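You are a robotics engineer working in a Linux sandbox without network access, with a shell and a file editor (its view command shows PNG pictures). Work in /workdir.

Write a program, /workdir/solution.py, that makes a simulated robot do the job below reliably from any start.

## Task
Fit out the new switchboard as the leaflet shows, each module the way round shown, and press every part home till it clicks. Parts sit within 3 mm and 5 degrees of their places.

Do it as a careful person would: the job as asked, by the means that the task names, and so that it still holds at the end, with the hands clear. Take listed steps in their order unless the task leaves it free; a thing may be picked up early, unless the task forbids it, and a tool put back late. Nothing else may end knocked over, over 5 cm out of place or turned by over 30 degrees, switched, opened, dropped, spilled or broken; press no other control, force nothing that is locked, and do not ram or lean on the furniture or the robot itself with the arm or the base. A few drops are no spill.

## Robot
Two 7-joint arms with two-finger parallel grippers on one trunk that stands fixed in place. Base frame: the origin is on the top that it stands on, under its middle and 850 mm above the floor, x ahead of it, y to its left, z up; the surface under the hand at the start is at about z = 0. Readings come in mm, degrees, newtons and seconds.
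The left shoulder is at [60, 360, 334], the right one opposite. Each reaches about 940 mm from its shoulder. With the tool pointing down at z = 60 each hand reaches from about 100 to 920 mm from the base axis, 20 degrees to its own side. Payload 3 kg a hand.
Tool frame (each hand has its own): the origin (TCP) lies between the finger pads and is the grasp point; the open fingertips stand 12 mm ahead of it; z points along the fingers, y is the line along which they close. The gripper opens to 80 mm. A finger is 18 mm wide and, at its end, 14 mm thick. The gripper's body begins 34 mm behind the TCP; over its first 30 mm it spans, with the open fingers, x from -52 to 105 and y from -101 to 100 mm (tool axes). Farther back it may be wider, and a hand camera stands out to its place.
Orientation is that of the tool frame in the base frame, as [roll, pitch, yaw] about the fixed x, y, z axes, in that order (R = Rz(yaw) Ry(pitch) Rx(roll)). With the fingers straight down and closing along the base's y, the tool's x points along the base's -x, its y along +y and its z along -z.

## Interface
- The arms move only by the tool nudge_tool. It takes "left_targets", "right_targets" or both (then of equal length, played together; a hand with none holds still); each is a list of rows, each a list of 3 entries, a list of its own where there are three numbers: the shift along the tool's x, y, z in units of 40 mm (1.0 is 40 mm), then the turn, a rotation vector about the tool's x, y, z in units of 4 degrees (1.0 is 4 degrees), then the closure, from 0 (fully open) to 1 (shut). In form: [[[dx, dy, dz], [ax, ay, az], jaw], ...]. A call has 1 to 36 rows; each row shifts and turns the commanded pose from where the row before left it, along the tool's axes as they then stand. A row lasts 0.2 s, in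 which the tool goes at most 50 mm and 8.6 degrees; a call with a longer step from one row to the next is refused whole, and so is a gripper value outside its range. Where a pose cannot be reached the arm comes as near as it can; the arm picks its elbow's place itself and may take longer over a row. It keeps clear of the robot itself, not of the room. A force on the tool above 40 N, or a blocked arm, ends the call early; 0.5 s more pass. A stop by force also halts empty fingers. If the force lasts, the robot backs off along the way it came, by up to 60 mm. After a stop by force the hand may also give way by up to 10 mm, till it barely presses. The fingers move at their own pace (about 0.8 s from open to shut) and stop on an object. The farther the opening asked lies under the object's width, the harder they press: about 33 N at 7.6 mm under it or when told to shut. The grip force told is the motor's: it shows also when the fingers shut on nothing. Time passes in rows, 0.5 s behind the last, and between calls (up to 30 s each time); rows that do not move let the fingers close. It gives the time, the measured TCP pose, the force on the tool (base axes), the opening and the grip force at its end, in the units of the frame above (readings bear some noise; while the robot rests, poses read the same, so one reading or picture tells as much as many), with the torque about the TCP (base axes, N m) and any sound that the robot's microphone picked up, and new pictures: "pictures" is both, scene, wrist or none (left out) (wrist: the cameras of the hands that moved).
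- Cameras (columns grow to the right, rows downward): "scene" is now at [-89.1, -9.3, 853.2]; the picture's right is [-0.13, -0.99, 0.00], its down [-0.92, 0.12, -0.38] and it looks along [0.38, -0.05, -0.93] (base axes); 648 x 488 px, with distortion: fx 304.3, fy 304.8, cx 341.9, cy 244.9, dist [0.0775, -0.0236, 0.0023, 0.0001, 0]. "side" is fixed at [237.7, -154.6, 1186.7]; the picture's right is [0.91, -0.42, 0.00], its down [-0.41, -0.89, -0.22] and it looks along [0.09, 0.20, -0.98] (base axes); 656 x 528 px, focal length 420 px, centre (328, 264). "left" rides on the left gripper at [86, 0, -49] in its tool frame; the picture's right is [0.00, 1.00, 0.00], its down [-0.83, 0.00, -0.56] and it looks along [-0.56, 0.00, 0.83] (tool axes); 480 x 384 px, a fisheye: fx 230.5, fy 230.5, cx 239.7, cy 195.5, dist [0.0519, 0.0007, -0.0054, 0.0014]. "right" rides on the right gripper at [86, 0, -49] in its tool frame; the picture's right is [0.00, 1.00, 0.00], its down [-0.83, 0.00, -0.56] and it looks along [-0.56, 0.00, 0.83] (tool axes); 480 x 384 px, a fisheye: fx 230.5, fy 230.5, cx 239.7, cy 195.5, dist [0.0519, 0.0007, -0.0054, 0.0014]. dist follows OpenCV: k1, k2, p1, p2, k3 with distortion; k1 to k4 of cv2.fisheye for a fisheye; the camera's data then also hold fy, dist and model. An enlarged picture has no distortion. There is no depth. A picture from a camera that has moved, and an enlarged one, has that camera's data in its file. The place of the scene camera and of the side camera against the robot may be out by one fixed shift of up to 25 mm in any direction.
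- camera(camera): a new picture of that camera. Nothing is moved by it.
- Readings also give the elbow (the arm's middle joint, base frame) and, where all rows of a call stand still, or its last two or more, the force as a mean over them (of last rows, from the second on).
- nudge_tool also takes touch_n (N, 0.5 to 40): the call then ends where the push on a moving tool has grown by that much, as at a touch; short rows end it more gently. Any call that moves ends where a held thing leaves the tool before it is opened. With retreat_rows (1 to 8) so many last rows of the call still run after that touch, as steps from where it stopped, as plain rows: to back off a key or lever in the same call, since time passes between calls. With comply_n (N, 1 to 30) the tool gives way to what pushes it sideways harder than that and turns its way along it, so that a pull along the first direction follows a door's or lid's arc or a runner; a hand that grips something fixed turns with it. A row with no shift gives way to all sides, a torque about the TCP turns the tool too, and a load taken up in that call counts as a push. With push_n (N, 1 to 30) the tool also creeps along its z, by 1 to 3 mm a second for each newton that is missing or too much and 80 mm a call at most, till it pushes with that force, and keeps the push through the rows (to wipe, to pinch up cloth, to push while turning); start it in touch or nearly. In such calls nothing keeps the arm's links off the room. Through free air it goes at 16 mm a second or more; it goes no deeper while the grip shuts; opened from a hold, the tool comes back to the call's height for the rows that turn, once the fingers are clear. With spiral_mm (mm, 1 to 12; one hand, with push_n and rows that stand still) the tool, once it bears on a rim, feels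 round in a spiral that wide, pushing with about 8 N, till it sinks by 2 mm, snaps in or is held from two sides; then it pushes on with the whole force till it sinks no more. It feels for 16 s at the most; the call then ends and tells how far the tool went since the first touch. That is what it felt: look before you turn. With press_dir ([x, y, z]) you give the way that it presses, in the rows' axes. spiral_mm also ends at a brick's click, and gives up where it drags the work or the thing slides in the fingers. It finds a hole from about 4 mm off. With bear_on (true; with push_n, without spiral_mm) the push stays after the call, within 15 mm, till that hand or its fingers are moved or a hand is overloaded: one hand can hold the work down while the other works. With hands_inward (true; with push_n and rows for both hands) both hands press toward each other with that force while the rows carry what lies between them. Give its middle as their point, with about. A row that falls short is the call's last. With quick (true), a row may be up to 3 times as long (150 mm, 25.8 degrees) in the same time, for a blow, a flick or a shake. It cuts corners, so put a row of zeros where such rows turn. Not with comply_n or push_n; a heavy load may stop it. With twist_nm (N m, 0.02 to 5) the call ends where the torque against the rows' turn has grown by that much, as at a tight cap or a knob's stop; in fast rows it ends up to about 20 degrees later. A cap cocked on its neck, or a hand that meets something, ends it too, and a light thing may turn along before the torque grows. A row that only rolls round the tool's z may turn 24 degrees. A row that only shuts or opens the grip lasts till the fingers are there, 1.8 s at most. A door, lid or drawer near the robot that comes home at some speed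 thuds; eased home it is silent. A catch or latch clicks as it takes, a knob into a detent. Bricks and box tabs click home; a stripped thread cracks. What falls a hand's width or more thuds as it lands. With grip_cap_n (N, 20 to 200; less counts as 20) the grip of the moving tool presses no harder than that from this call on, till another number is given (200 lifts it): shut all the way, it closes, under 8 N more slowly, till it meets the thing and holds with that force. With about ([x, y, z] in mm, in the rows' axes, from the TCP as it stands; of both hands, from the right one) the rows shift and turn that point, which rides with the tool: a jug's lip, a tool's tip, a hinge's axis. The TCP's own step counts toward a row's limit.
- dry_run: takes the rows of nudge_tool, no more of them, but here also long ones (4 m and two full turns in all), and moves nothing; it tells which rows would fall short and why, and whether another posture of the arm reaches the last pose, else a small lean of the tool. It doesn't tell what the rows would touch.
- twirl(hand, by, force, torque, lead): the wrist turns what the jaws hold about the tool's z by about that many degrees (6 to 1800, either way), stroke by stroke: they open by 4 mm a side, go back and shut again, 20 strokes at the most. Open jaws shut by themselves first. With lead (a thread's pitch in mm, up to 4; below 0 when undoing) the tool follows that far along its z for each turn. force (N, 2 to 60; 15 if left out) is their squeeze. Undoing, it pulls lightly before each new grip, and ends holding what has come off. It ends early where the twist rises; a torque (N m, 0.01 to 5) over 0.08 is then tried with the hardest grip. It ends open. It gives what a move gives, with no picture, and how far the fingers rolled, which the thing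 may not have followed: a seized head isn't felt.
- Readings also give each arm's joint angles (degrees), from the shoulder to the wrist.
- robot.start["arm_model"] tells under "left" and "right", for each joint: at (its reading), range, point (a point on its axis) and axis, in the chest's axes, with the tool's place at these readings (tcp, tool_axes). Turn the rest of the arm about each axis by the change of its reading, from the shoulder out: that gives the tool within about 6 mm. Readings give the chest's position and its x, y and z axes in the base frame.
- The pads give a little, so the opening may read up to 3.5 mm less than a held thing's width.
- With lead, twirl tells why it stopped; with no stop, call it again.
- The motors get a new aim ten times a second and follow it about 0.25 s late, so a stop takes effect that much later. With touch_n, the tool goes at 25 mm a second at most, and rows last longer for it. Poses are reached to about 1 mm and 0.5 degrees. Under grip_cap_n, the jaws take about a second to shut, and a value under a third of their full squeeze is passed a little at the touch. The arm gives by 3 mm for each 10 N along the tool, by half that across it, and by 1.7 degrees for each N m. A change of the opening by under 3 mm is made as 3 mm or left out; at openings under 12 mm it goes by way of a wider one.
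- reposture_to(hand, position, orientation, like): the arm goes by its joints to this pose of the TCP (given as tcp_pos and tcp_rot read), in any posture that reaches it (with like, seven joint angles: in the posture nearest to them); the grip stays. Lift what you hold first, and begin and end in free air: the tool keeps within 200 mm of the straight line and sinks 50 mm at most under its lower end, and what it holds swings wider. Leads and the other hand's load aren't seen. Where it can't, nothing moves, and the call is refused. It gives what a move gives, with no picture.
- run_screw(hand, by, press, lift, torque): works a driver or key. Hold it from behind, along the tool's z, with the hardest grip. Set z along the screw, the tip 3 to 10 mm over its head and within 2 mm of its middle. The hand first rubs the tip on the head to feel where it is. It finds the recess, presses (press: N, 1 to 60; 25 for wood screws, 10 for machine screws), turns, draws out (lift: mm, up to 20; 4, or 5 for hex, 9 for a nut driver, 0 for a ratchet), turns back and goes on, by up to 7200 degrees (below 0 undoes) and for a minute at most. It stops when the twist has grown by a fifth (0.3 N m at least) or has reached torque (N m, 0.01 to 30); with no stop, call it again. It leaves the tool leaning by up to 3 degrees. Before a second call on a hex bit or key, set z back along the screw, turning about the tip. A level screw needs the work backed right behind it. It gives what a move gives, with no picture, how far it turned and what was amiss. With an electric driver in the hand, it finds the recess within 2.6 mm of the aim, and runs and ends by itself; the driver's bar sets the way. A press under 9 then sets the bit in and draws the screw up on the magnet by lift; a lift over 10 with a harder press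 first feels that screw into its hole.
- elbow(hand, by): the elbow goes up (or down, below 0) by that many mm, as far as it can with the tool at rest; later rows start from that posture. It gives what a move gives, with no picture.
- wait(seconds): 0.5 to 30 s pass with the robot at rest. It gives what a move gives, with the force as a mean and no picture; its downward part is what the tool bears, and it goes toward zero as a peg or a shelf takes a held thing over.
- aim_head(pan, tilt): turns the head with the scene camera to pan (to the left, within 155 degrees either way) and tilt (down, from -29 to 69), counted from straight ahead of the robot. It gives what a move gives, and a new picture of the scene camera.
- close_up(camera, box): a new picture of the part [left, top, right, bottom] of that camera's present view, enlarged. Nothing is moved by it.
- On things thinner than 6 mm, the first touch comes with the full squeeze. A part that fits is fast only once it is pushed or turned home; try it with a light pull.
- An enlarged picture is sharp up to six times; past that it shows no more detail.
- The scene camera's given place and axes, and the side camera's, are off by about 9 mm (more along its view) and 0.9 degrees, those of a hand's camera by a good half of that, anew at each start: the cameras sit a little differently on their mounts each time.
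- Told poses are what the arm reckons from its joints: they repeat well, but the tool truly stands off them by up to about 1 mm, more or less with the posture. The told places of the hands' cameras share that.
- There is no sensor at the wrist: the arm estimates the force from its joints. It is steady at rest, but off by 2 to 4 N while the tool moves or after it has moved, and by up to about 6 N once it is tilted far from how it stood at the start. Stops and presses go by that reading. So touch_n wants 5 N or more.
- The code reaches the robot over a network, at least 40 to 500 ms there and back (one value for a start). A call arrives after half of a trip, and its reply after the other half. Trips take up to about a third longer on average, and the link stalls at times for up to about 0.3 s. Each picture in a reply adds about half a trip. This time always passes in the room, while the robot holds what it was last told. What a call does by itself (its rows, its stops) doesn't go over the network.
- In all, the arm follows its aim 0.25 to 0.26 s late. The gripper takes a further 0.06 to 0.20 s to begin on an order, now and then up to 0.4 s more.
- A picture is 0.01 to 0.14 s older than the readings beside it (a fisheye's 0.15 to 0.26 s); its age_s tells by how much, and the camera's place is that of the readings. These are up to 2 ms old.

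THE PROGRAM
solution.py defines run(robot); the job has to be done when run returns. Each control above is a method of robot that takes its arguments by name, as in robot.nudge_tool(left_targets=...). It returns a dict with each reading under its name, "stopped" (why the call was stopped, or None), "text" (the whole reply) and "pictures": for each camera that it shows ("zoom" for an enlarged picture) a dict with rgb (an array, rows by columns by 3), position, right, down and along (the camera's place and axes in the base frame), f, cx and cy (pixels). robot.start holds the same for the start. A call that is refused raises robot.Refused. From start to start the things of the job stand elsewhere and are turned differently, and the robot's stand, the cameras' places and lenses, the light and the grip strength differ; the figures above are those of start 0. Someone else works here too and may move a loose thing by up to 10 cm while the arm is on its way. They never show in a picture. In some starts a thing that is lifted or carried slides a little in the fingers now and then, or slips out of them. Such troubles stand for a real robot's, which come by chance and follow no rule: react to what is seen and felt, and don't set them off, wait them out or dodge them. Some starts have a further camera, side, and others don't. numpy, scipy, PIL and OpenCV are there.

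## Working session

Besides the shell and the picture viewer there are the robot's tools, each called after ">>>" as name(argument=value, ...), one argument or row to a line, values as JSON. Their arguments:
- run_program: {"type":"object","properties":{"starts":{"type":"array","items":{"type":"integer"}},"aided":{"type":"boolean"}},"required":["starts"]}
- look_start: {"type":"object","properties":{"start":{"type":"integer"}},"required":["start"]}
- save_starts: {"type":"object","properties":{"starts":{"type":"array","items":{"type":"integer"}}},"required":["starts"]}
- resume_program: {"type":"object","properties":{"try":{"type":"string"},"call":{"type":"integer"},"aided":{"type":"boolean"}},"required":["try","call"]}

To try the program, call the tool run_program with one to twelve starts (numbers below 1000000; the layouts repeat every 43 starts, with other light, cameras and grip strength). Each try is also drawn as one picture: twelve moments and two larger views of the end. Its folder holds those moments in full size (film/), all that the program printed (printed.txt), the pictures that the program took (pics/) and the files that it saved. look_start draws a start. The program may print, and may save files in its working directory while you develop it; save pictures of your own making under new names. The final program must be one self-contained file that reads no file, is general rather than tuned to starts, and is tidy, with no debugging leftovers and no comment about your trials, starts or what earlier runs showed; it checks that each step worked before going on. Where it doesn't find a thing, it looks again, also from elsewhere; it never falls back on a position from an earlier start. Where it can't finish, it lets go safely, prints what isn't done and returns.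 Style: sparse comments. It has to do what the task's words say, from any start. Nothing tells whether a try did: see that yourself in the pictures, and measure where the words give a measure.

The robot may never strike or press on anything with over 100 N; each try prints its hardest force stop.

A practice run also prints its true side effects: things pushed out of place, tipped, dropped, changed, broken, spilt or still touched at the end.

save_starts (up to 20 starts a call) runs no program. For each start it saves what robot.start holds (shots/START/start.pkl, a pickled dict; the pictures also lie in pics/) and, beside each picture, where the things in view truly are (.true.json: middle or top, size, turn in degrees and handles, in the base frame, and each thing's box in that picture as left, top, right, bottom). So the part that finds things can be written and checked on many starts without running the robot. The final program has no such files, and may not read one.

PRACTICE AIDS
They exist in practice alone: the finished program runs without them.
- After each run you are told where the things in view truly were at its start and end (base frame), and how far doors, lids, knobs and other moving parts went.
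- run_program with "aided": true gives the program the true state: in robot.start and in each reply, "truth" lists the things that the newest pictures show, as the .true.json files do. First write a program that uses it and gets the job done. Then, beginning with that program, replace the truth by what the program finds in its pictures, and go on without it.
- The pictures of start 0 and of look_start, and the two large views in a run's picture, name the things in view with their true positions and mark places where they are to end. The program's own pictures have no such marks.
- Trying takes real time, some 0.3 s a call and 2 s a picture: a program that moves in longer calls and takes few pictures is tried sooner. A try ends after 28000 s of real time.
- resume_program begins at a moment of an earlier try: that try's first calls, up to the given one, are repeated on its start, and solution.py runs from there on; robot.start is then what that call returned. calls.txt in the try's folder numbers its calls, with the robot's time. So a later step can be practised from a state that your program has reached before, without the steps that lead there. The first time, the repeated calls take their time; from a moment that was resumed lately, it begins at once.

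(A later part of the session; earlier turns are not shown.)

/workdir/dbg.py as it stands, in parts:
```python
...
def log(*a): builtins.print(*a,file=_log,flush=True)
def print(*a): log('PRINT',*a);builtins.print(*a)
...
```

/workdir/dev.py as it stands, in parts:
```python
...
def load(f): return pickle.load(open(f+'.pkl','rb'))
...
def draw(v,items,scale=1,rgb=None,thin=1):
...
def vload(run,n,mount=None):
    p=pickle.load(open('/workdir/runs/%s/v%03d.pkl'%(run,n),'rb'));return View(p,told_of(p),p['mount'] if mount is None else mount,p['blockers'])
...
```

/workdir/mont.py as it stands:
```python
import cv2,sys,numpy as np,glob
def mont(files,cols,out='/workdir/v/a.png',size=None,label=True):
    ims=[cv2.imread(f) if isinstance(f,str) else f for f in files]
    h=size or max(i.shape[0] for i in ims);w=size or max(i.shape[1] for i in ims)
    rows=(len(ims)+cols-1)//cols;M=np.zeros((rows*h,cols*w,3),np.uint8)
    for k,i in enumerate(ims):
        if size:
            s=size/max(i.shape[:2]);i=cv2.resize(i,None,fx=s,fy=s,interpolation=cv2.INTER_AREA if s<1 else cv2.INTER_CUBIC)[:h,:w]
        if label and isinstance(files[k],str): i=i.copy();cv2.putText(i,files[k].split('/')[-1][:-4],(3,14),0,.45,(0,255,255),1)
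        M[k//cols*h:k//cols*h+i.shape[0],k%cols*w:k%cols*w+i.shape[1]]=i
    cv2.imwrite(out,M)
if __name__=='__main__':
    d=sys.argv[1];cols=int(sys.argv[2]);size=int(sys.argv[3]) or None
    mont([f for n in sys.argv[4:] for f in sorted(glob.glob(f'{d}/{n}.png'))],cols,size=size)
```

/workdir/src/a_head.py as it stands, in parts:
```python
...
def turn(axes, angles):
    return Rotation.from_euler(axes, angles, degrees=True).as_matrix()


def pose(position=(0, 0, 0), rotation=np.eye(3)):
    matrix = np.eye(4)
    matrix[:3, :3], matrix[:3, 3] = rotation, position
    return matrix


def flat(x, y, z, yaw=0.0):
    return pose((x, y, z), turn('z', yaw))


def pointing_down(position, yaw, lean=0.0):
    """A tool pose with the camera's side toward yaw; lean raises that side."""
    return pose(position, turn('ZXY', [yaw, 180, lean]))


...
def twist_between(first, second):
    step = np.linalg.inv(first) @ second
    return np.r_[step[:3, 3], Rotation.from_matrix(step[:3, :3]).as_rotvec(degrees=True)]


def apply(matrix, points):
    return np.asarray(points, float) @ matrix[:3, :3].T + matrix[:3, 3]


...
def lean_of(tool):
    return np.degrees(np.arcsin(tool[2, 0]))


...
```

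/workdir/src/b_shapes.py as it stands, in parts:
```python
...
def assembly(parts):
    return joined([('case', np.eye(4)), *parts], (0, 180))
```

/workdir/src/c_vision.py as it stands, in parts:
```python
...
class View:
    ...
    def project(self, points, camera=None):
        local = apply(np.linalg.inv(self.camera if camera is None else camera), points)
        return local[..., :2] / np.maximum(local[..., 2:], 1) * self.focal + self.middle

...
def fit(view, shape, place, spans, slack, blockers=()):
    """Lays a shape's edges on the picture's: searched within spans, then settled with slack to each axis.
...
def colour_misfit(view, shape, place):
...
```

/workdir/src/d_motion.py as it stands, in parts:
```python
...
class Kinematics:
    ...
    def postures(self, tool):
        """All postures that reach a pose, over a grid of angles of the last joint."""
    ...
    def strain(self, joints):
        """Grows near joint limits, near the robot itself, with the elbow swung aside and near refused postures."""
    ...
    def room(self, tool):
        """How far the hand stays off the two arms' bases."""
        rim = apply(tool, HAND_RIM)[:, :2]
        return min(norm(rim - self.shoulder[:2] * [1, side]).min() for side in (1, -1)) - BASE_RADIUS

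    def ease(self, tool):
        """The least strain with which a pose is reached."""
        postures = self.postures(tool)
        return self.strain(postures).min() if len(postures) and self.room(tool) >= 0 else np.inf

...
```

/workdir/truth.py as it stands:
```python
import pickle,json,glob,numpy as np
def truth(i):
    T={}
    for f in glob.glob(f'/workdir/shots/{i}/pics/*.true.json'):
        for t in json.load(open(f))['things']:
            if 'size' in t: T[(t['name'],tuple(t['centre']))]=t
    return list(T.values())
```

View /workdir/v/a.png

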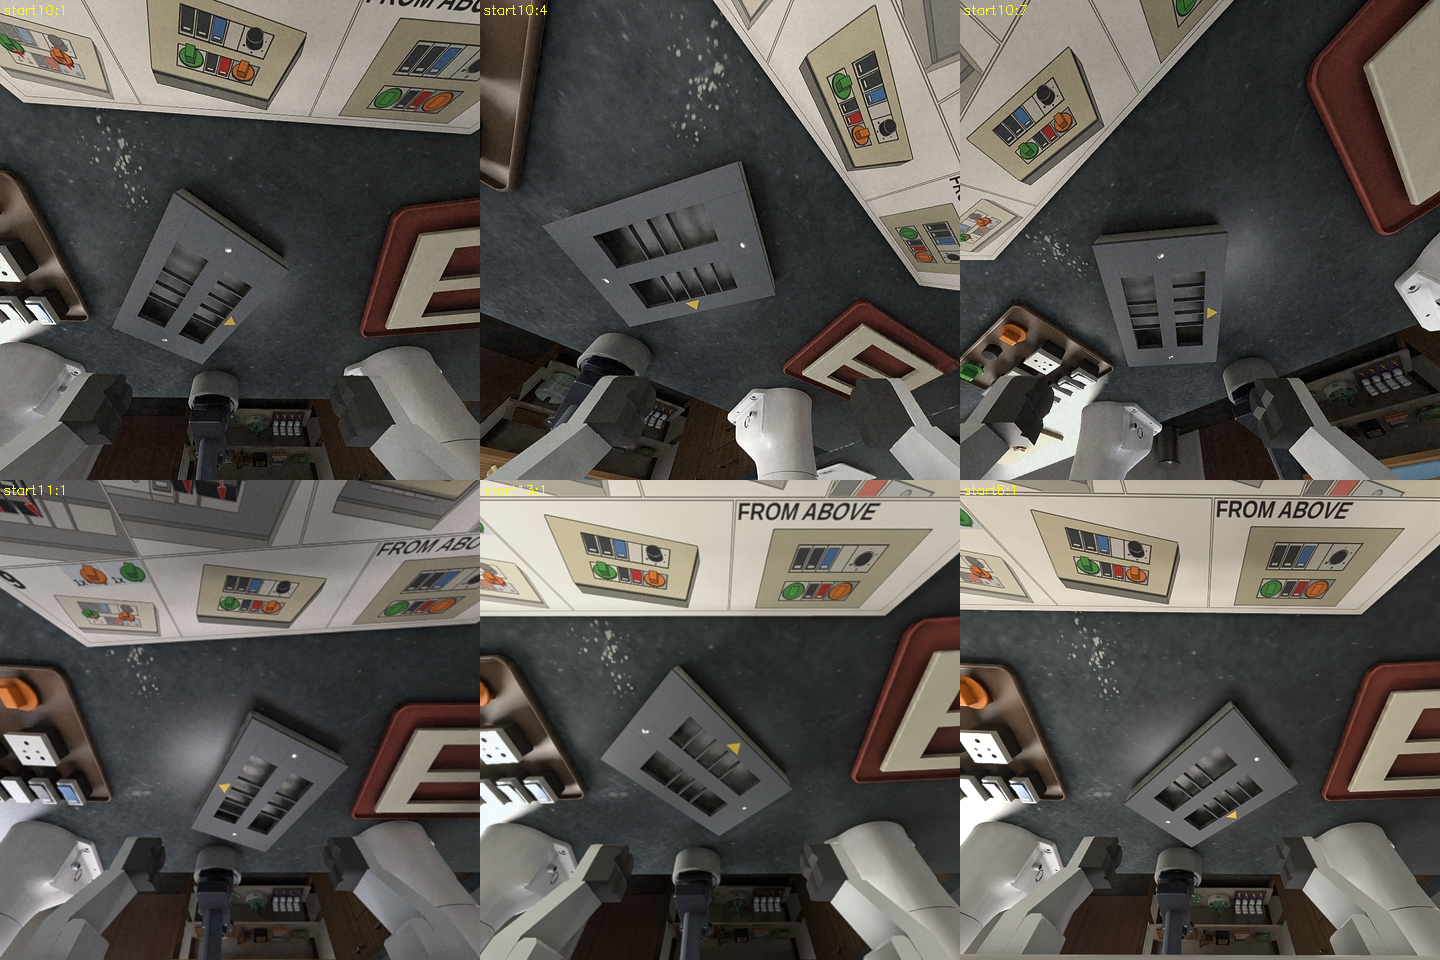

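```bash
cd /workdir; cat > t18.py <<'E'
from dev import *
exec(open('src/d_motion.py').read());exec(open('src/e_job.py').read())
B=assembly([]);C=flat(253,13,0,146);ims=[]
for k in (1,4,7):
    v=vload('023_start10',k);print(v.focal,v.size,v.middle)
    place,b=fit(v,B,C,[16,16,0,0,0,2],[99,99,0,0,0,9]);print(twist_between(C,place),b.mean())
    place,b=fit(v,B,place,[4,4,8,0,0,1],[99,99,9,2,2,9]);print(twist_between(C,place),b.mean())
    place,b=fit(v,B,place,[1,1,1,0,0,0],[99,99,9,2,2,9]);print(twist_between(C,place),b.mean(),colour_misfit(v,B,place))
    im=draw(v,[(B,place)],1,rgb=np.clip(v.image*2,0,255).astype(np.uint8));c=v.project(apply(C,(0,0,36))).astype(int)
    ims.append(cv2.resize(cv2.getRectSubPix(im,(320,320),tuple(map(float,c))),(640,640)))
cv2.imwrite('v/a.png',np.hstack(ims))
E
python3 t18.py
```

```text
202.1 [480 480] [241.4 290.5]
[ -2.33 -12.25   0.    -0.    -0.    -0.83] 0.3202434793341866
[-6.99 -9.77 14.73  0.24  0.13 -0.82] 0.756565072968713
[-7.01 -9.77 14.75  0.23  0.14 -0.82] 0.7559818264374366 0.0422813817740804
198.8 [480 480] [283.1 294.5]
[ 5.14 -3.84  0.    0.   -0.   -0.94] 0.2653159692464889
[ 1.76 -9.44  9.07  3.31 -0.35 -1.31] 0.49440233858934124
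[  0.41 -12.75  14.38   0.14   0.23  -0.83] 0.7781656805922842 0.04479957843212865
199.6 [480 480] [201.7 294. ]
[-5.87 -7.7   0.   -0.   -0.   -0.77] 0.35148101980841867
[-11.29  -1.95  15.31   0.28   0.1   -0.83] 0.752168845092474
[-11.31  -1.94  15.35   0.31   0.11  -0.83] 0.7518875066778165 0.02938441788805199
```

View /workdir/v/a.png

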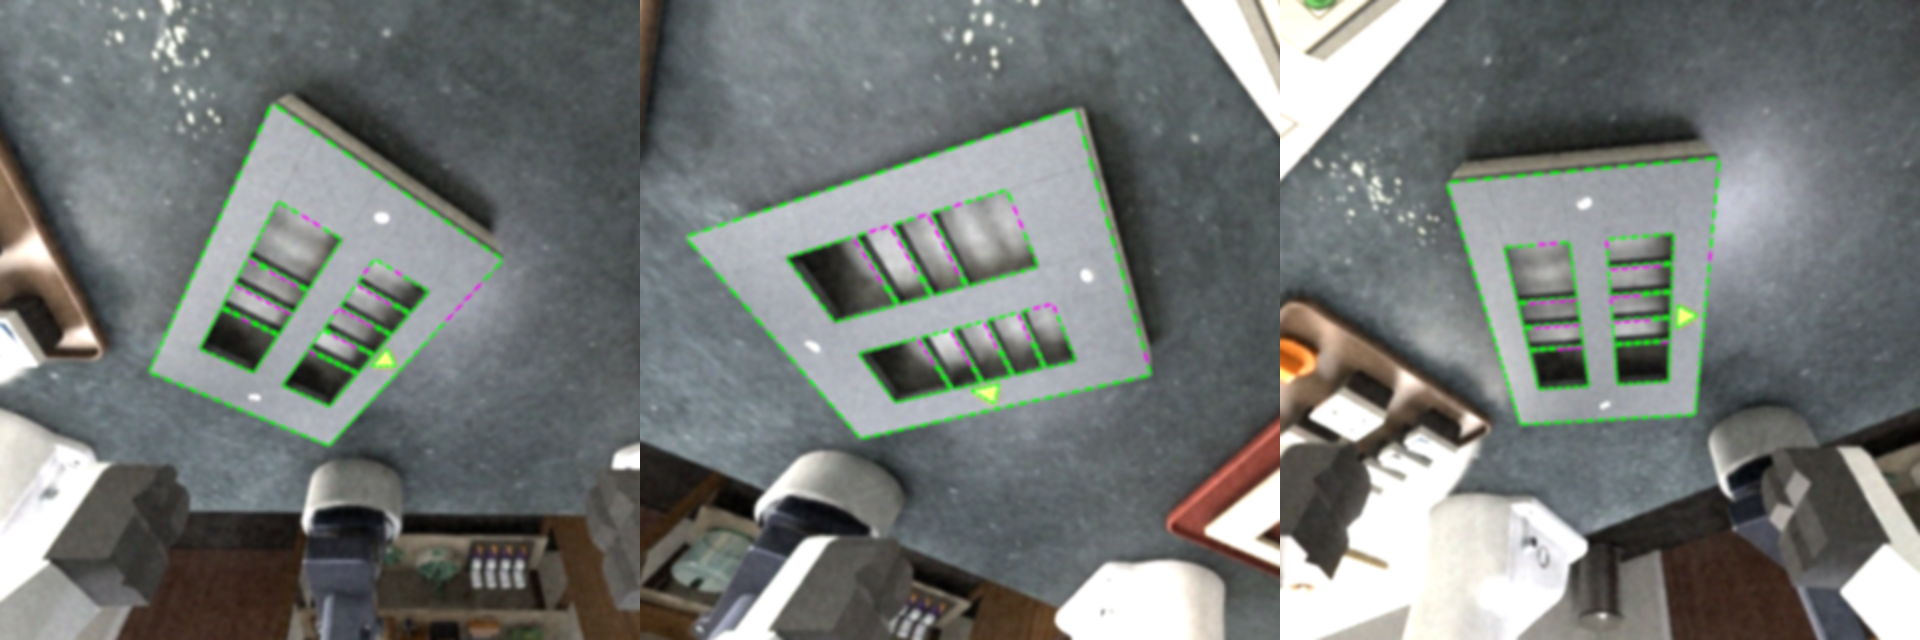

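```bash
cd /workdir; grep -h calib runs/02[13]*/log.txt | sed 's/.*calib//' ; grep -h calib runs/01[5-9]*/log.txt | sed 's/.*calib//' | sort -u | head -30
```

```text
 [  -3.18   -2.52    5.24    0.35    0.18    0.12  229.22 -115.18 -138.21] [0.8, 0.84, 0.76] 0.22777369873392672
 [  3.05   0.12   3.49  -0.34   0.14   0.07 271.12   1.69 -18.29] [0.77, 0.85, 0.83] 0.2176297836390404
 [  0.07   0.67  -7.28  -0.01   0.38   0.27 272.57   1.47 -18.48] [0.64, 0.65, 0.62] 0.35095376870741873
 [   4.27    4.72    6.93   -0.23    0.01   -0.04  218.98   32.8  -114.7 ] [0.89, 0.87, 0.78] 0.145656502223261
 [   2.88   -0.03   -3.58    0.19    0.05   -0.01  220.48   32.1  -114.93] [0.62, 0.67, 0.67] 0.2834065382152098
 [  0.45  -4.1   -3.81  -0.03   0.18   0.04 250.61  -3.88  33.21] [0.76, 0.8, 0.85] 0.21131693414864117
 [  6.48   7.08  -0.02  -0.21  -0.23   0.57 268.75 -22.44  76.72] [0.82, 0.9, 0.44] 5.758777494210008
 [  0.2    3.66  -2.28  -0.2    0.19   0.13 214.83  -2.15  77.38] [0.8, 0.82, 0.84] 0.19160726673307324
 [  2.24   2.52   3.89  -0.13  -0.48  -0.4  291.28 -49.41 110.92] [0.75, 0.84, 0.8] 0.35957797733406166
 [ -0.51   3.05   0.96   0.18  -0.31  -0.21 290.86 -51.18 109.93] [0.65, 0.67, 0.61] 0.6230736272563373
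 [ -2.18  -0.51  -1.36  -0.13  -0.04   0.02 213.29 -79.8  -26.95] [0.8, 0.83, 0.77] 0.243296186338016
 [  4.4   -0.73  -7.06   0.4   -0.44  -0.29 215.43 -80.21 -27.36] [0.58, 0.65, 0.6] 0.5236791320251492
 [ -4.14   2.27   4.8   -0.35  -0.13   0.02 243.73 -89.43  68.45] [0.84, 0.82, 0.87] 0.3656895810730119
 [  3.59  -4.54   1.91   0.23   0.28   0.13 244.52 -90.95  68.7 ] [0.54, 0.54, 0.55] 0.38171981230420987
 [   1.83   -1.76    4.38   -0.59    0.28    0.15  265.22  -25.39 -135.92] [0.86, 0.84, 0.76] 0.19534281149345292
 [   6.75    2.23   10.42    0.26    0.04   -0.05  266.53  -28.93 -136.16] [0.62, 0.62, 0.64] 0.41810269802079286
 [  0.42  -3.97  -3.7    0.01   0.1    0.1  250.45  -3.93  33.16] [0.75, 0.82, 0.86] 0.32843950975718383
 [ -1.96   0.23  -6.44   0.17  -0.51  -0.38 250.04  -3.11  32.63] [0.65, 0.65, 0.6] 0.38223450043395163
 [  0.16   3.6   -2.22  -0.25   0.22   0.15 262.53 -22.78  77.25] [0.82, 0.88, 0.84] 0.1283150997392397
 [  2.91   0.35   1.23  -0.51   0.14   0.01 261.97 -23.76  77.16] [0.63, 0.63, 0.58] 0.2799701993187277
 [  2.5    0.29  -4.04   0.14  -0.13  -0.09 230.16 -59.71 133.46] [0.79, 0.86, 0.85] 0.3107232723641289
 [  1.35  -3.96   2.44  -0.24  -0.44  -0.19 225.48  -3.16 133.45] [0.74, 0.85, 0.84] 0.3046870490828155
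 [  0.8    0.48  -5.07  -0.44  -0.34  -0.28 226.12  -5.19 132.49] [0.56, 0.56, 0.55] 0.30638975415305786
 [   1.48   -0.96   -4.05    0.03   -0.06   -0.05  288.61 -141.2    53.66] [0.67, 0.85, 0.82] 0.3037499822792186
 [  -1.44    0.43   -1.47    0.14   -0.1    -0.09  220.92 -138.13    9.26] [0.65, 0.66, 0.62] 0.2453280189980954
 [  -1.6    -8.22   -0.26    0.57   -0.2    -0.17  287.7  -141.64   53.23] [0.54, 0.58, 0.52] 0.3093966912073962
 [  -2.79   -2.78    5.16    0.3     0.17    0.11  228.47 -115.07 -138.11] [0.82, 0.84, 0.76] 0.3103148162951067
 [  -4.88    3.53    6.08   -0.14    0.08    0.15  220.5  -139.43    9.55] [0.79, 0.8, 0.81] 0.18588734257471629
 [  1.6    1.27   5.37  -0.62  -0.42  -0.27 259.8   10.77  20.91] [0.6, 0.64, 0.64] 0.290955489783812
 [  2.73   2.42   4.14  -0.06  -0.45  -0.27 291.25 -48.54 110.89] [0.75, 0.85, 0.82] 0.3390143854942905
 [ -0.21  -1.21  -5.9   -0.41   0.26   0.18 259.33  11.16  20.12] [0.76, 0.85, 0.84] 0.40086257363549294
```

```bash
cd /workdir; python3 sm.py 023 | cut -c1-330; tail -30 runs/023_start6/joints.txt
```

```text
##### 023_start10 END calls 233
   black rocker 0 PRINT install: the case is nowhere to be seen
   black rocker 0 PRINT install: the case is nowhere to be seen
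   black rocker 0 PRINT install: the case is nowhere to be seen
   black rocker 0 PRINT install: the case is nowhere to be seen
   black rocker 0 PRINT install: the case is nowhere to be seen
   black rocker 0 PRINT install: the case is nowhere to be seen
   black rocker 0 PRINT install: the case is nowhere to be seen
   black rocker 0 PRINT Not fitted: black rocker, black rocker, blue bell push, blank module, fan regulator, white outlet, black rocker, red lamp rocker, grey outlet, cover plate, knob, green cap, orange cap
   forces | held - case - close - insp - refused 0
##### 023_start11 END calls 717
   black rocker [v009] held [ 0.12  0.25 -0.23  0.15  8.9  -0.08] 0.79 0.79
   black rocker 0    ! 78 [178. -32.  90.] w 0.0 [] out of reach
   black rocker [v013] held [ 0.24  0.24 -0.07 -0.05  8.89  0.01] 0.79 0.8
   blank module [v021] held [-0.42  0.25  0.03 -0.03  9.3  -0.12] 0.83 0.85
   red lamp rocker [v037] held [ 0.42  0.24 -0.25 -0.01  8.85 -0.05] 0.81 0.81
   cover plate 434   press 8.1/1 8.0/4 7.9/11 7.8/14 7.8/20 7.7/23 7.7/26 7.6/32 NO CLICK
   cover plate 434   press 8.1/2 8.1/4 8.0/11 7.9/15 7.8/21 7.7/25 7.7/31 7.5/34 NO CLICK
   cover plate 434 PRINT install: the fingers met something beside the cover plate
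   cover plate 434   press 8.2/2 8.2/4 8.1/10 8.0/14 7.9/20 7.9/24 7.8/27 7.6/33 NO CLICK
   cover plate 434   press 8.3/1 8.2/3 8.1/10 8.0/13 7.9/20 7.9/23 7.8/26 7.7/32 7.7/36 NO CLICK
   cover plate 434 PRINT install: the fingers met something beside the cover plate
   green cap 647    ! 669 [160. -87.  63.] w 13.4 ['heard: snap'] stopped in row 7 (left hand): the force on the tool changed by as much as was asked; the commanded pose now lies on the row's line, as far along as the tool got
   orange cap 673 PRINT Every part has clicked home.
   forces 18 14 18 14 18 23 15 9 24 32X 34X 33X 36X 19 23 18 | held 0.70-0.95(14) case 0.62-0.77(14) close 0.69-0.88(13) insp 0.52-0.95(30) refused 0
##### 023_start12 END calls 714
   black rocker [v009] held [-0.2  -0.3  -0.44  0.04  9.06  0.21] 0.72 0.71
   black rocker [v013] held [-0.61 -0.32 -0.36  0.15  8.99  0.25] 0.76 0.75
   blank module [v021] held [-0.21 -0.27 -0.08 -0.11  9.08  0.07] 0.77 0.78
   black rocker [v033] held [ 1.09 -0.34  3.6  -0.17  8.87  0.03] 0.74 0.74
   red lamp rocker [v040] held [ 0.22 -0.31  0.01 -0.11  9.09  0.38] 0.77 0.78
   orange cap 666   reached 6.6 of -1
   orange cap 666 PRINT Every part has clicked home.
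   forces 12 8 15 10 19 22 13 7 23 19 21 21 22 | held 0.68-0.85(14) case 0.59-0.81(14) close 0.69-0.92(13) insp 0.57-0.94(26) refused 5
##### 023_start13 END calls 666
   black rocker [v009] held [ 1.38  0.15 -0.3   0.16  8.87 -0.12] 0.79 0.79
   blank module [v023] held [ 0.48  0.09 -0.05  0.12  9.07  0.08] 0.78 0.78
   black rocker [v035] held [ 0.01  0.13 -0.41  0.07  9.03  0.03] 0.78 0.78
   red lamp rocker [v039] held [-0.37  0.05 -0.23  0.13  8.97  0.03] 0.8 0.8
   orange cap 626 PRINT Every part has clicked home.
   forces 30 25 31 10 22 1 23 23 19 16 23 16 15 | held 0.73-0.89(15) case 0.50-0.78(15) close 0.68-0.90(13) insp 0.55-0.98(26) refused 5
##### 023_start4 END calls 639
   black rocker [v009] held [-0.69  0.04  0.39 -0.02  8.86  0.14] 0.79 0.79
   blank module [v021] held [ 0.62  0.09  0.36 -0.02  9.09  0.06] 0.86 0.86
   black rocker [v034] held [-0.62  0.06 -0.35 -0.2   9.04  0.15] 0.76 0.76
   red lamp rocker [v038] held [-0.86  0.06  0.25  0.08  8.72  0.23] 0.81 0.81
   red lamp rocker 324    ! 355 [281. -25.  89.] w 0.0 [] out of reach
   red lamp rocker 324    ! 356 [281. -25.  89.] w 0.0 [] out of reach
   red lamp rocker 324    ! 368 [282. -26.  72.] w 0.0 [] out of reach
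   knob 488   reached 11.6 of -1
   knob 488   reached 11.4 of -1
   knob 488   reached 3.1 of -1
   orange cap 596 PRINT Every part has clicked home.
   forces 13 16 13 11 16 24 9 13 16 18 14 20 25 | held 0.65-0.88(16) case 0.58-0.85(16) close 0.71-0.91(14) insp 0.67-0.96(26) refused 1
##### 023_start5 END calls 623
   black rocker [v009] held [ 1.16  0.31  0.14  0.17  9.12 -0.14] 0.8 0.79
   black rocker 0    ! 64 [221. -71.  88.] w 0.0 [] out of reach
   black rocker 0    ! 65 [222. -67.  86.] w 0.0 [] out of reach
   black rocker 0    ! 78 [226. -67.  68.] w 0.0 [] out of reach
   black rocker 0    ! 79 [227. -67.  68.] w 79.9 [] out of reach
   blank module [v021] held [-0.    0.26  0.39 -0.05  9.08  0.02] 0.84 0.84
   white outlet [v029] held [-0.56  0.27  5.75  0.04 -3.75 -0.08] 0.83 0.83
   black rocker [v033] held [-1.    0.32 -0.43  0.23  8.85 -0.07] 0.78 0.78
   red lamp rocker [v037] held [ 2.23  0.25  2.68 -0.13  8.83 -0.04] 0.79 0.8
   red lamp rocker 344    ! 376 [300. -18.  88.] w 0.0 [] out of reach
   red lamp rocker 344    ! 377 [301. -17.  88.] w 0.0 [] out of reach
   red lamp rocker 344    ! 390 [302. -16.  72.] w 0.0 [] out of reach
   grey outlet [v041] held [ 0.42  0.21  4.49  0.05 -2.68 -0.2 ] 0.83 0.83
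   orange cap 581 PRINT Every part has clicked home.
   forces 16 18 11 13 22 16 12 13 22 15 17 17 18 | held 0.71-0.86(13) case 0.63-0.80(13) close 0.71-0.93(13) insp 0.66-0.97(26) refused 0
##### 023_start6 END calls 116
   black rocker 0    ! 45 [237. 261.  53.] w 25.4 [] out of reach
   black rocker 0 PRINT install: the fingers met something beside the black rocker
   black rocker 0    ! 54 [237. 263.  53.] w 26.1 [] out of reach
   black rocker 0 PRINT install: the fingers met something beside the black rocker
   black rocker 0    ! 63 [237. 260.  53.] w 25.7 [] out of reach
   black rocker 0 PRINT install: the fingers met something beside the black rocker
   black rocker 0    ! 72 [237. 261.  52.] w 25.7 [] out of reach
   black rocker 0 PRINT install: the fingers met something beside the black rocker
   black rocker 0    ! 81 [237. 262.  53.] w 26.1 [] out of reach
   black rocker 0 PRINT install: the fingers met something beside the black rocker
   black rocker 0    ! 90 [237. 260.  52.] w 26.1 [] out of reach
   black rocker 0 PRINT install: the fingers met something beside the black rocker
   black rocker 0    ! 99 [237. 261.  52.] w 26.5 [] out of reach
   black rocker 0 PRINT install: the fingers met something beside the black rocker
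   black rocker 0 PRINT Not fitted: black rocker, black rocker, blue bell push, blank module, fan regulator, white outlet, black rocker, red lamp rocker, grey outlet, cover plate, knob, green cap, orange cap
   forces | held - case - close 0.83-0.86(7) insp - refused 1
##### 023_start7 END calls 671
   black rocker [v013] held [ 0.34  0.28 -0.16 -0.03  9.25 -0.48] 0.73 0.74
   blank module [v021] held [0.57 0.05 0.45 0.13 9.   0.07] 0.73 0.73
   black rocker [v033] held [-0.69  0.33  0.01  0.21  8.96 -0.29] 0.76 0.74
   red lamp rocker [v037] held [-0.6   0.36 -0.23  0.17  8.97 -0.34] 0.79 0.79
   orange cap 632 PRINT Every part has clicked home.
   forces 25 14 26 14 22 20 20 13 24 26 22 24 9 | held 0.72-0.81(13) case 0.55-0.81(13) close 0.68-0.88(13) insp 0.63-0.96(26) refused 9
70 [236. 262.  70.] 0 [ 149.  -16. -101.  170.  115.  -17.  -70.] gap [33.] None
71 [236. 262.  55.] 0 [ 165.  -12. -114.  173.  102.  -12.  -54.] gap [30.] None
72 [237. 261.  52.] 1 [ 164.  -13. -114.  173.   97.  -12.  -50.] gap [27.] out of reach
73 [237. 261.  70.] 0 [ 149.  -16. -101.  170.  113.  -18.  -69.] gap [33.] None
74 [237. 261.  70.] 0 [ 149.  -16. -101.  170.  113.  -18.  -69.] gap [33.] None
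75 [238. 261.  70.] 0 [ 148.  -16. -100.  170.  113.  -17.  -69.] gap [32.] None
76 [236. 262.  70.] 0 [ 148.  -15. -100.  170.  113.  -17.  -69.] gap [31.] None
78 [236. 262.  70.] 0 [ 148.  -15. -100.  170.  113.  -17.  -69.] gap [31.] None
79 [236. 262.  70.] 0 [ 148.  -15. -100.  170.  113.  -17.  -69.] gap [30.] None
80 [236. 263.  55.] 0 [ 165.  -11. -114.  173.  100.  -10.  -52.] gap [26.] None
81 [237. 262.  53.] 0 [ 165.  -12. -114.  174.   95.  -11.  -48.] gap [22.] out of reach
82 [237. 263.  70.] 0 [ 148.  -16. -100.  170.  115.  -17.  -72.] gap [32.] None
83 [237. 263.  70.] 0 [ 148.  -16. -100.  170.  115.  -17.  -72.] gap [32.] None
84 [237. 263.  71.] 0 [ 147.  -16. -100.  169.  116.  -18.  -72.] gap [31.] None
85 [236. 261.  70.] 0 [ 148.  -16. -101.  170.  115.  -17.  -71.] gap [32.] None
87 [236. 260.  70.] 0 [ 149.  -16. -101.  169.  115.  -17.  -71.] gap [33.] None
88 [236. 260.  70.] 0 [ 149.  -16. -101.  169.  115.  -17.  -71.] gap [33.] None
89 [236. 260.  55.] 0 [ 165.  -12. -114.  172.  104.  -11.  -56.] gap [32.] None
90 [237. 260.  52.] 0 [ 165.  -13. -114.  174.   95.  -12.  -47.] gap [24.] out of reach
91 [237. 260.  70.] 0 [ 149.  -16. -101.  170.  113.  -18.  -69.] gap [33.] None
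92 [237. 260.  70.] 0 [ 149.  -16. -101.  170.  113.  -18.  -69.] gap [33.] None
93 [237. 259.  70.] 0 [ 149.  -16. -101.  170.  113.  -18.  -69.] gap [34.] None
94 [236. 262.  70.] 0 [ 149.  -16. -100.  170.  113.  -17.  -69.] gap [32.] None
96 [236. 261.  70.] 0 [ 149.  -16. -100.  170.  113.  -17.  -69.] gap [32.] None
97 [236. 261.  70.] 0 [ 149.  -16. -100.  170.  113.  -17.  -69.] gap [32.] None
98 [236. 261.  56.] 0 [ 165.  -12. -114.  173.  101.  -11.  -53.] gap [27.] None
99 [237. 261.  52.] 0 [ 163.  -14. -113.  174.   94.  -12.  -46.] gap [21.] out of reach
100 [237. 261.  70.] 0 [ 148.  -16. -100.  170.  114.  -18.  -70.] gap [32.] None
101 [236. 261.  70.] 0 [ 148.  -16. -100.  170.  114.  -18.  -70.] gap [33.] None
102 [236. 261.  70.] 0 [ 148.  -16. -100.  170.  114.  -18.  -70.] gap [33.] None
```

```bash
cd /workdir; grep -E "close|lower|calib|\(\'" runs/023_start6/log.txt | head -8 | cut -c1-900; cat > t19.py <<'E'
from dev import *
exec(open('src/d_motion.py').read());exec(open('src/e_job.py').read())
start=pickle.load(open('shots/6/start.pkl','rb'))
K=Kinematics(start,'left');print(K.shoulder)
for p in ((236,261),(236,300),(225,330),(225,360),(236,400),(250,261)):
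  for yaw in range(-180,180,30):
    o=[]
    for lean in (0,-9,9):
      T=pointing_down((*p,41),yaw,lean);P=K.postures(T)
      if len(P): s=K.strain(P);i=s.argmin();o.append('%5.0f %s %3.0f'%(s[i],P[i].round().astype(int),K.room(T)))
      else: o.append('-')
    print(p,yaw,*o,sep=' | ')
  if p==(236,300):break
E
python3 t19.py
```

```text
[v002] [v003] [v004] calib [  2.5    0.29  -4.04   0.14  -0.13  -0.09 230.16 -59.71 133.46] [0.79, 0.86, 0.85] 0.3107232723641289
[v008] close black rocker [236.05 261.22   4.  ] -92.5 sup 0.86 ev 45 cost 133 hold -90
  lower end [ 0.95 -0.42 11.7 ] [ 1.6  1.6 -2. ]
[v009] close black rocker [236.32 261.44   4.  ] -92.3 sup 0.85 ev 44 cost 133 hold -90
  lower end [ 0.53 -0.04 12.1 ] [0.6 0.9 0.9]
[v010] close black rocker [236.35 261.51   4.  ] -92.3 sup 0.84 ev 44 cost 133 hold -90
  lower end [ 0.3  -0.51 11.7 ] [0.3 1.8 0.4]
[v011] close black rocker [236.41 261.69   4.  ] -92.3 sup 0.83 ev 43 cost 133 hold -90
[ 60.1 360.1 334. ]
(236, 261) | -180 |    48 [  27   14   16  162  144   -6 -102]   8 |   144 [ 92  15 -39 166 151   4 -96]   6 |    74 [  -5   23   39  155  146  -17 -114]  12
(236, 261) | -150 |    48 [ 27  14  16 162 144  -6 -72]  11 |    86 [ 86  17 -30 164 147  -1 -60]   7 |    77 [-14  22  45 158 145 -13 -86]  16
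(236, 261) | -120 |    48 [ 27  14  16 162 144  -6 -42]  -0 |    43 [ 67  17 -13 161 143  -7 -28]  -0 |    81 [-17  19  47 161 145  -8 -56]   0
(236, 261) | -90 |    48 [ 27  14  16 162 144  -6 -12]  10 |    32 [ 42  18   8 158 142 -13  -2]  15 |    91 [ -7  13  40 164 146  -1 -24]   6
(236, 261) | -60 |    48 [ 27  14  16 162 144  -6  18]  53 |    45 [ 23  20  21 156 145 -17  18]  59 |   111 [ 31   9   8 167 149   4  10]  47
(236, 261) | -30 |    48 [ 27  14  16 162 144  -6  48]  49 |    64 [  7  22  32 155 145 -18  42]  56 |   151 [ 77  11 -31 167 151   6  46]  43
(236, 261) | 0 |    51 [ 27  14  16 162 144  -6  78]  55 |    75 [ -5  23  39 155 146 -17  66]  61 |   148 [ 90  15 -38 166 152   4  82]  49
(236, 261) | 30 |    95 [ 27  14  13 160 152  -7  98]  11 |    90 [-13  22  43 157 148 -13  90]  16 |   228 [ 81  16 -30 162 157  -2 106]   7
(236, 261) | 60 |   155 [  35   11   15  168  120   -3 -190]  -0 |   249 [-15  19  41 159 157  -8 108]   0 |    97 [  69   16  -10  165  126   -6 -186]  -0
(236, 261) | 90 |    70 [  28   13   18  163  137   -6 -182]  10 |   143 [   1   10   37  167  133    1 -186]   6 |    41 [  39   18   12  159  137  -14 -176]  15
(236, 261) | 120 |    49 [  27   14   16  162  144   -6 -162]  11 |   114 [  33    8    6  167  147    4 -168]   9 |    46 [  22   20   23  156  143  -17 -160]  14
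(236, 261) | 150 |    48 [  27   14   16  162  144   -6 -132] -29 |   151 [  77   11  -31  167  151    6 -134] -34 |    64 [   7   22   32  155  145  -18 -138] -21
(236, 300) | -180 |    72 [  21   12   12  164  147   -4 -114] -25 |   349 [  78   12  -39  168  158    5 -118] -28 |    70 [ -11   21   37  158  146  -16 -122] -20
(236, 300) | -150 |    72 [ 21  12  12 164 147  -4 -84]  10 |   182 [ 84  16 -38 167 152   2 -74]   4 |    80 [-22  21  43 160 146 -13 -96]  16
(236, 300) | -120 |    72 [ 21  12  12 164 147  -4 -54] -15 |    86 [ 71  16 -24 165 146  -4 -38] -16 |    92 [-27  18  47 162 146  -8 -68] -14
(236, 300) | -90 |    72 [ 21  12  12 164 147  -4 -24] -13 |    46 [ 46  17  -3 162 143 -10 -10] -10 |   117 [-24  14  44 165 147  -2 -38] -16
(236, 300) | -60 |    72 [ 21  12  12 164 147  -4   6]  21 |    43 [ 22  18  15 159 144 -14  12]  28 |   157 [  3   8  22 168 149   4  -4]  16
(236, 300) | -30 |    72 [ 21  12  12 164 147  -4  36]  34 |    56 [  4  20  27 158 146 -16  34]  41 |   225 [ 58   8 -25 170 154   7  30]  29
(236, 300) | 0 |    73 [ 21  12  12 164 147  -4  66]  37 |    70 [-11  21  37 158 146 -16  58]  43 |   349 [ 78  12 -39 168 158   5  62]  32
(236, 300) | 30 |    90 [ 21  13  11 164 150  -5  92]  10 |    85 [-21  21  42 159 148 -13  82]  16 |   233 [ 81  16 -37 166 156   1 100]   4
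(236, 300) | 60 |   293 [ 20  13   9 162 158  -5 110] -15 |   164 [-26  18  43 161 154  -8 102] -14 |   220 [  84   16  -29  169  128    0 -192] -16
(236, 300) | 90 |   127 [  26   11   12  167  135   -3 -188] -13 |   243 [ -15   10   43  170  130    2 -192] -16 |    66 [  44   16    1  164  135  -10 -180] -10
(236, 300) | 120 |    76 [  22   12   12  164  145   -4 -172]  21 |   172 [   9    8   19  169  147    5 -180]  16 |    45 [  21   18   16  160  143  -14 -166]  23
(236, 300) | 150 |    72 [  21   12   12  164  147   -4 -144] -37 |   226 [  58    8  -25  170  154    7 -150] -41 |    56 [   4   20   27  158  146  -16 -146] -31
```

```bash
cd /workdir; sed -n 60,66p runs/023_start5/calls.txt | cut -c1-300; for s in 5 4 11; do grep -B3 -A1 "out of reach" runs/023_start$s/joints.txt | head -24; echo; done
```

```text
60 100.7 s nudge_tool
61 102.2 s nudge_tool
62 103.8 s nudge_tool
63 103.9 s close_up
64 105.3 s nudge_tool
65 106.3 s nudge_tool
66 107.3 s nudge_tool
```

```bash
cd /workdir; cat > t20.py <<'E'
from dev import *
exec(open('src/d_motion.py').read());exec(open('src/e_job.py').read())
import re,os
for r in sorted(glob.glob('runs/023_*')):
    start=pickle.load(open('shots/%s/start.pkl'%r.split('start')[1],'rb'))
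    L=open(r+'/log.txt').read();oo=[int(m) for m in re.findall(r'! (\d+) .*out of reach',L)]
    for c in re.findall(r'-- placed t \S+ call (\d+)',L):
        d,arms,side=pickle.load(open(f'{r}/state{c}.pk','rb'));K=Kinematics(start,side);rep=arms[side]['reply']
        q=np.array(rep[side+'_joint angles']);T=pose(rep[side+'_tcp_pos'],turn('xyz',rep[side+'_tcp_rot']))
        s=K.strain(q[None])[0];e=K.ease(T);bad=any(0<o-int(c)<20 for o in oo)
        if bad or s>e+100: print(r[9:],c,q.round(),'lean %.0f strain %.0f ease %.0f'%(lean_of(T),s,e),'BAD' if bad else '')
E
python3 t20.py
```

```text
start11 62 [  27.   33.   53.  130.  136.  -29. -184.] lean -9 strain 301 ease 21 BAD
start11 697 [105.  25. -33. 132.  27.  30. 113.] lean -0 strain 289 ease 175 
start12 555 [  29.   28.   36.  130.  148.  -31. -159.] lean 0 strain 341 ease 30 
start13 412 [ -11.   32.   68.  145.  -45.   42. -131.] lean -9 strain 135 ease 4 
start4 99 [ 43.  28.  31. 127. 153. -32.  38.] lean 0 strain 385 ease 23 
start4 227 [ 28.  27.  35. 129. 149. -32. -60.] lean -0 strain 367 ease 35 
start4 353 [  37.   29.   33.  123.  142.  -28. -138.] lean -9 strain 188 ease 7 BAD
start5 62 [  75.   32.    1.  112.  163.  -33. -103.] lean -9 strain 731 ease 5 BAD
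start5 203 [ 56.  25.  20. 128. 144. -28. -87.] lean -9 strain 178 ease 16 
start5 244 [ 39.  26.  29. 128. 155. -31.  74.] lean 0 strain 356 ease 25 
start5 374 [ 48.  30.  21. 118. 146. -32. -99.] lean -9 strain 355 ease 4 BAD
start7 116 [-51. -22. 126. 145.  22.  28. 100.] lean -9 strain 341 ease 142 
start7 211 [-38. -19. 118. 152.  23.  25. 102.] lean -9 strain 333 ease 201 
start7 253 [-36. -11. 116. 160.  34.  19. -88.] lean -0 strain 189 ease 32 
start7 334 [ -19.   35.   74.  148.  -67.   47. -206.] lean -9 strain 442 ease 91 
```

```bash
cd /workdir; for r in runs/021_start{1,2,9} runs/023_start{4,5,7,11,12,13}; do echo "## $r"; sed -n '/===== cover/,/===== knob/p' $r/log.txt | grep -vE "calib|snap|-- |=====" | sed 's/\[v[0-9]*\] //g' | head -16 | cut -c1-170 | grep -vE "^close|gripped"; done
```

```text
## runs/021_start1
REFUSED [-10.  -9.  13. 170. 159.  -3. -74.] [ 272. -392.  103.]
  lower end [ 0.38 -0.02 -0.2 ] [-0.9 -0.9  0.2]
held [-0.01  0.34 -0.17 -0.1   0.16 -0.01] 0.9 0.9
case [0.08 0.39 0.17] 0.67
  lower end [-0.08  0.15  0.3 ] [ 0.6 -1.3  0.2]
  reached 8.0 of 7.7
inspect [-0.08 -0.11  1.71  0.03  0.08  0.12] 0.81
  lower end [0.18 0.3  3.89] [-0.7  0.3  0.4]
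  press 1.9/0 1.9/3 1.7/10 1.6/13 1.5/17 0.5/22 CLICK
inspect [-0.14 -0.13  0.56  0.03  0.13  0.11] 0.69
## runs/021_start2
REFUSED [ 15. -10.  17. 172. 160.  -2. -32.] [ 255. -292.   98.]
  lower end [ 0.02 -0.2   0.3 ] [ 0.7 -0.3 -1. ]
held [ 0.09  0.17 -0.13 -0.28  0.14 -0.11] 0.9 0.9
case [0.56 0.5  0.13] 0.57
  lower end [-0.09  0.18  0.8 ] [ 0.1 -1.3  0.7]
  reached 8.4 of 7.6
inspect [-0.4   0.    1.84 -0.1  -0.06  0.  ] 0.67
  lower end [0.26 0.45 3.59] [-0.1 -0.6  1.4]
  press 1.6/1 1.5/6 1.4/10 1.3/12 1.1/18 1.1/20 0.1/24 CLICK
inspect [-0.67  0.17  0.24 -0.11 -0.09 -0.02] 0.71
## runs/021_start9
  lower end [-0.62  0.16 -0.2 ] [-0.2 -0.9  4.6]
REFUSED [ -3.  -9.   2. 166. 160.  -7. -72.] [ 292. -403.  115.]
REFUSED [-16. -13.  20. 166. 150.  -3. -56.] [ 330. -410.  136.]
held [-0.54 -0.06 -0.07  0.1  -0.17  0.32] 0.86 0.86
case [ 0.27 -0.03 -0.01] 0.64
  lower end [-0.1   0.34  0.  ] [ 0.4 -0.4  1.1]
  reached 7.6 of 7.6
inspect [ 0.23  0.18  1.99 -0.06  0.04 -0.06] 0.85
  lower end [-0.19 -0.02  4.09] [-0.6 -2.7  2.3]
  press 2.1/2 2.0/6 1.8/13 1.7/17 1.6/21 0.7/27 CLICK
inspect [ 0.09 -0.15  0.86 -0.21  0.12  0.01] 0.71
## runs/023_start4
  lower end [0.08 0.17 0.1 ] [2.9 1.4 0.5]
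REFUSED [ -5.  -9.   5. 167. 161.  -6. -92.] [ 288. -401.  113.]
held [-0.13 -0.07 -0.   -0.03 -0.11  0.28] 0.88 0.88
case [0.55 0.36 0.04] 0.68
  lower end [ 0.06 -0.36 -0.22] [1.5 0.5 1. ]
  reached 7.3 of 7.5
inspect [-0.26  0.11  1.82  0.07  0.   -0.06] 0.83
  lower end [-0.16 -0.97  3.59] [ 0.6 -0.5  0.9]
  press 1.6/0 1.6/3 1.4/8 1.3/11 1.2/18 0.2/18 CLICK
inspect [-0.03  0.02  0.55  0.1   0.24 -0.22] 0.71
## runs/023_start5
  lower end [ 0.07 -0.16 -0.1 ] [-0.8  0.8  1.2]
held [-0.7   0.29 -0.12 -0.04  0.2  -0.  ] 0.85 0.85
case [ 0.5   0.37 -0.16] 0.63
  lower end [ 0.03 -0.81 -0.13] [-0.4  0.8  1.2]
  reached 7.5 of 7.7
inspect [-0.26 -0.07  1.39 -0.06  0.07  0.15] 0.86
  lower end [0.48 0.29 3.59] [-0.5  0.6  1.7]
  press 1.6/0 1.6/2 1.4/8 1.3/11 0.4/15 CLICK
inspect [ 0.04 -0.14  0.84 -0.05 -0.01  0.18] 0.71
## runs/023_start7
  lower end [-0.1   0.12 -0.2 ] [ 1.2 -0.9  0.7]
REFUSED [ -8. -12.  14. 165. 159.  -4. -60.] [ 333. -379.  136.]
REFUSED [-12. -14.  24. 167. 145.  -2. -40.] [ 333. -379.  136.]
REFUSED [ 18.  -7. -15. 159. 163. -13. -68.] [ 333. -379.  136.]
REFUSED [ -28.    3.  112.  162.   57.   -9. -108.] [196.  28. 150.]
held [-0.58  0.13 -0.05  0.04  0.13  0.1 ] 0.77 0.77
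case [0.36 0.26 0.1 ] 0.55
  lower end [-0.22  0.1  -0.02] [-0.2  0.2  0.5]
  reached 7.6 of 7.6
inspect [-0.07 -0.21  1.52 -0.15  0.12 -0.17] 0.8
  lower end [-0.09 -0.21  3.69] [ 0.4  1.8 -0.4]
  press 1.7/0 1.6/4 1.4/10 1.3/15 1.2/19 0.2/26 CLICK
inspect [-0.09 -0.8   0.19 -0.06  0.01 -0.17] 0.78
## runs/023_start11
  lower end [ 0.   -0.44 -0.1 ] [-0.4  0.7  1.3]
held [ 0.5  -0.09 -0.29 -0.15  0.02 -0.16] 0.95 0.95
case [-0.1  -0.01  0.02] 0.67
  lower end [-0.3  -0.31  1.3 ] [-1.   0.6  5.7]
  reached 9.1 of 7.8
inspect [ 0.49 -0.49 -0.25  0.79  0.25 -0.07] 0.56
  lower end [-0.41 -0.2  10.09] [ 0.3 -0.3  2.7]
  press 8.1/1 8.0/4 7.9/11 7.8/14 7.8/20 7.7/23 7.7/26 7.6/32 NO CLICK
  lower end [ 0.49  0.1  10.09] [-1.4 -0.2  2.7]
  press 8.1/2 8.1/4 8.0/11 7.9/15 7.8/21 7.7/25 7.7/31 7.5/34 NO CLICK
inspect [ 0.47 -0.91 -0.03  1.08  0.28 -0.08] 0.53
  lower end [-0.12 -0.19  7.15] [-0.6  1.5  2.1]
PRINT install: the fingers met something beside the cover plate
inspect [ 0.33 -0.5  -0.25  0.65  0.21 -0.07] 0.53
## runs/023_start12
  lower end [-0.66  0.37  0.1 ] [-0.1  3.4 -1. ]
held [-0.75  0.19  0.22 -0.03 -0.22  0.11] 0.79 0.79
case [0.48 0.04 0.01] 0.59
  lower end [-0.19  0.52 -0.33] [ 1.2  1.6 -1.3]
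  reached 7.0 of 7.3
inspect [ 0.27 -0.08  2.02 -0.04 -0.14  0.02] 0.79
  lower end [-0.11  0.23  3.79] [0.2 1.9 2.1]
  press 1.8/3 1.7/8 1.6/11 1.5/14 0.4/19 CLICK
inspect [ 0.35  0.76  0.05 -0.15  0.05  0.03] 0.76
## runs/023_start13
  lower end [ 0.62 -0.24  0.1 ] [ 2.1 -1.1  0.7]
held [-0.08  0.3  -0.12  0.17  0.11 -0.15] 0.89 0.89
case [ 0.9  -0.15  0.11] 0.5
  lower end [0.07 0.04 0.18] [ 0.7 -0.6 -0.9]
  reached 7.8 of 7.6
inspect [-0.46 -0.08  1.77  0.11  0.02  0.13] 0.69
  lower end [-0.22  0.4   3.89] [ 1.3 -0.2  0.2]
  press 1.9/1 1.7/7 1.6/10 1.5/13 0.5/16 CLICK
inspect [-1.24 -0.76  0.92  0.25  0.08  0.15] 0.55
```

```bash
cd /workdir; python3 -c "
from truth import truth
for t in truth(10):
    if 'knob' in t['name'] or 'cover' in t['name'] or 'cap' in t['name']: print(t)
"; for r in runs/023_start{4,5,7,11,12,13}; do echo "## $r"; sed -n '/===== knob/,/===== green/p' $r/log.txt | grep -E "held|close|reached|gripped|inspect" | cut -c1-120; done
```

```text
{'name': 'black fan knob', 'centre': [373.0, 326.0, 12.0], 'size': [26.0, 26.0, 16.0], 'yaw': -91.0, 'tilt': 0, 'foot_top_z': [4.0, 20.0], 'box': [209, 53, 230, 72]}
{'name': 'green safety cap', 'centre': [373.0, 406.0, 17.0], 'size': [40.0, 40.0, 26.0], 'yaw': -91.0, 'tilt': 0, 'foot_top_z': [4.0, 31.0], 'box': [262, 50, 292, 79]}
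{'name': 'cover plate', 'centre': [283.0, -383.0, 20.0], 'size': [222.0, 152.0, 8.0], 'yaw': -82.0, 'tilt': 0, 'foot_top_z': [16.0, 24.0]}
{'name': 'orange safety cap', 'centre': [372.0, 246.0, 17.0], 'size': [40.0, 40.0, 26.0], 'yaw': -91.0, 'tilt': 0, 'foot_top_z': [4.0, 31.0], 'box': [149, 50, 180, 81]}
## runs/023_start4
[v053] [v054] [v055] [v056] close knob [375.09 327.68   4.  ] -135.0 sup 0.78 ev 10 cost 137 hold 0
  gripped 24.8 35.4
[v057] held [ 1.32 -0.02 -3.06  0.07 -0.04 -0.  ] 0.68 0.79
[v058] held [ 1.2  -0.01 -2.94  0.05  0.03  0.  ] 0.67 0.67
  reached 11.6 of -1
[v059] held [ 1.19 -0.01 -3.02  0.03  0.1   0.  ] 0.65 0.79
  reached 11.4 of -1
[v060] held [ 0.63 -0.02 -2.56  0.02  0.14  0.  ] 0.7 0.76
  reached 3.1 of -1
[v061] inspect [ 0.2  -0.44  1.48 -0.01  0.09  0.  ] 0.77
[v062] inspect [-1.39 -0.18 -1.1  -0.06 -0.74 -0.  ] 0.78
## runs/023_start5
[v052] close knob [369.72 305.25   4.  ] 135.0 sup 0.86 ev 13 cost 129 hold -90
  gripped 24.7 38.8
[v053] held [ 0.3   0.28  0.02 -0.04 -0.02  0.  ] 0.71 0.81
  reached 1.0 of -1
[v054] inspect [ 0.26 -0.54  1.05  0.23 -0.21  0.  ] 0.81
[v055] inspect [ 0.03  1.31 -1.74 -0.54  0.21  0.  ] 0.83
## runs/023_start7
[v052] [v053] close knob [379.29 315.45   4.  ] 135.0 sup 0.86 ev 13 cost 138 hold -90
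  gripped 24.6 37.3
[v054] held [-0.28  0.36  0.   -0.05 -0.09 -0.  ] 0.74 0.77
  reached 0.6 of -1
[v055] inspect [-0.24 -0.18  0.71  0.34  0.09 -0.  ] 0.73
[v056] inspect [-0.37  2.09 -2.35 -0.33  0.05  0.  ] 0.81
## runs/023_start11
[v056] [v057] close knob [374.32 301.64   4.  ] -135.0 sup 0.78 ev 11 cost 111 hold 0
  gripped 24.8 30.1
[v058] held [ 2.25  0.25 -2.97  0.01 -0.07 -0.1 ] 0.74 0.81
[v059] held [ 0.39  0.37 -0.93  0.01 -0.1  -0.1 ] 0.7 0.79
  reached 1.2 of -1
[v060] inspect [ 0.11  0.31  0.96 -0.05  0.46  0.  ] 0.76
[v061] inspect [-1.47 -0.07 -1.44 -0.   -0.71  0.  ] 0.84
## runs/023_start12
[v058] [v059] close knob [375.03 319.68   4.  ] 45.0 sup 0.86 ev 13 cost 119 hold -90
  gripped 24.7 43.0
[v060] held [-0.69 -0.25 -0.14  0.23  0.03 -0.1 ] 0.68 0.77
  reached 0.9 of -1
[v061] inspect [-0.31 -0.01  0.64  0.42 -0.17 -0.  ] 0.83
[v062] inspect [-0.21  2.41 -2.48 -0.37  0.01  0.  ] 0.82
## runs/023_start13
[v054] close knob [369.34 322.02   4.  ] 45.0 sup 0.84 ev 12 cost 107 hold -90
  gripped 24.6 40.0
[v055] held [ 0.65  0.18 -1.02 -0.   -0.12  0.3 ] 0.73 0.76
  reached 1.8 of -1
[v056] inspect [ 0.04  1.1   0.97  0.41  0.11 -0.  ] 0.81
[v057] inspect [ 0.07  1.84 -0.92 -0.11  0.22  0.  ] 0.75
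```

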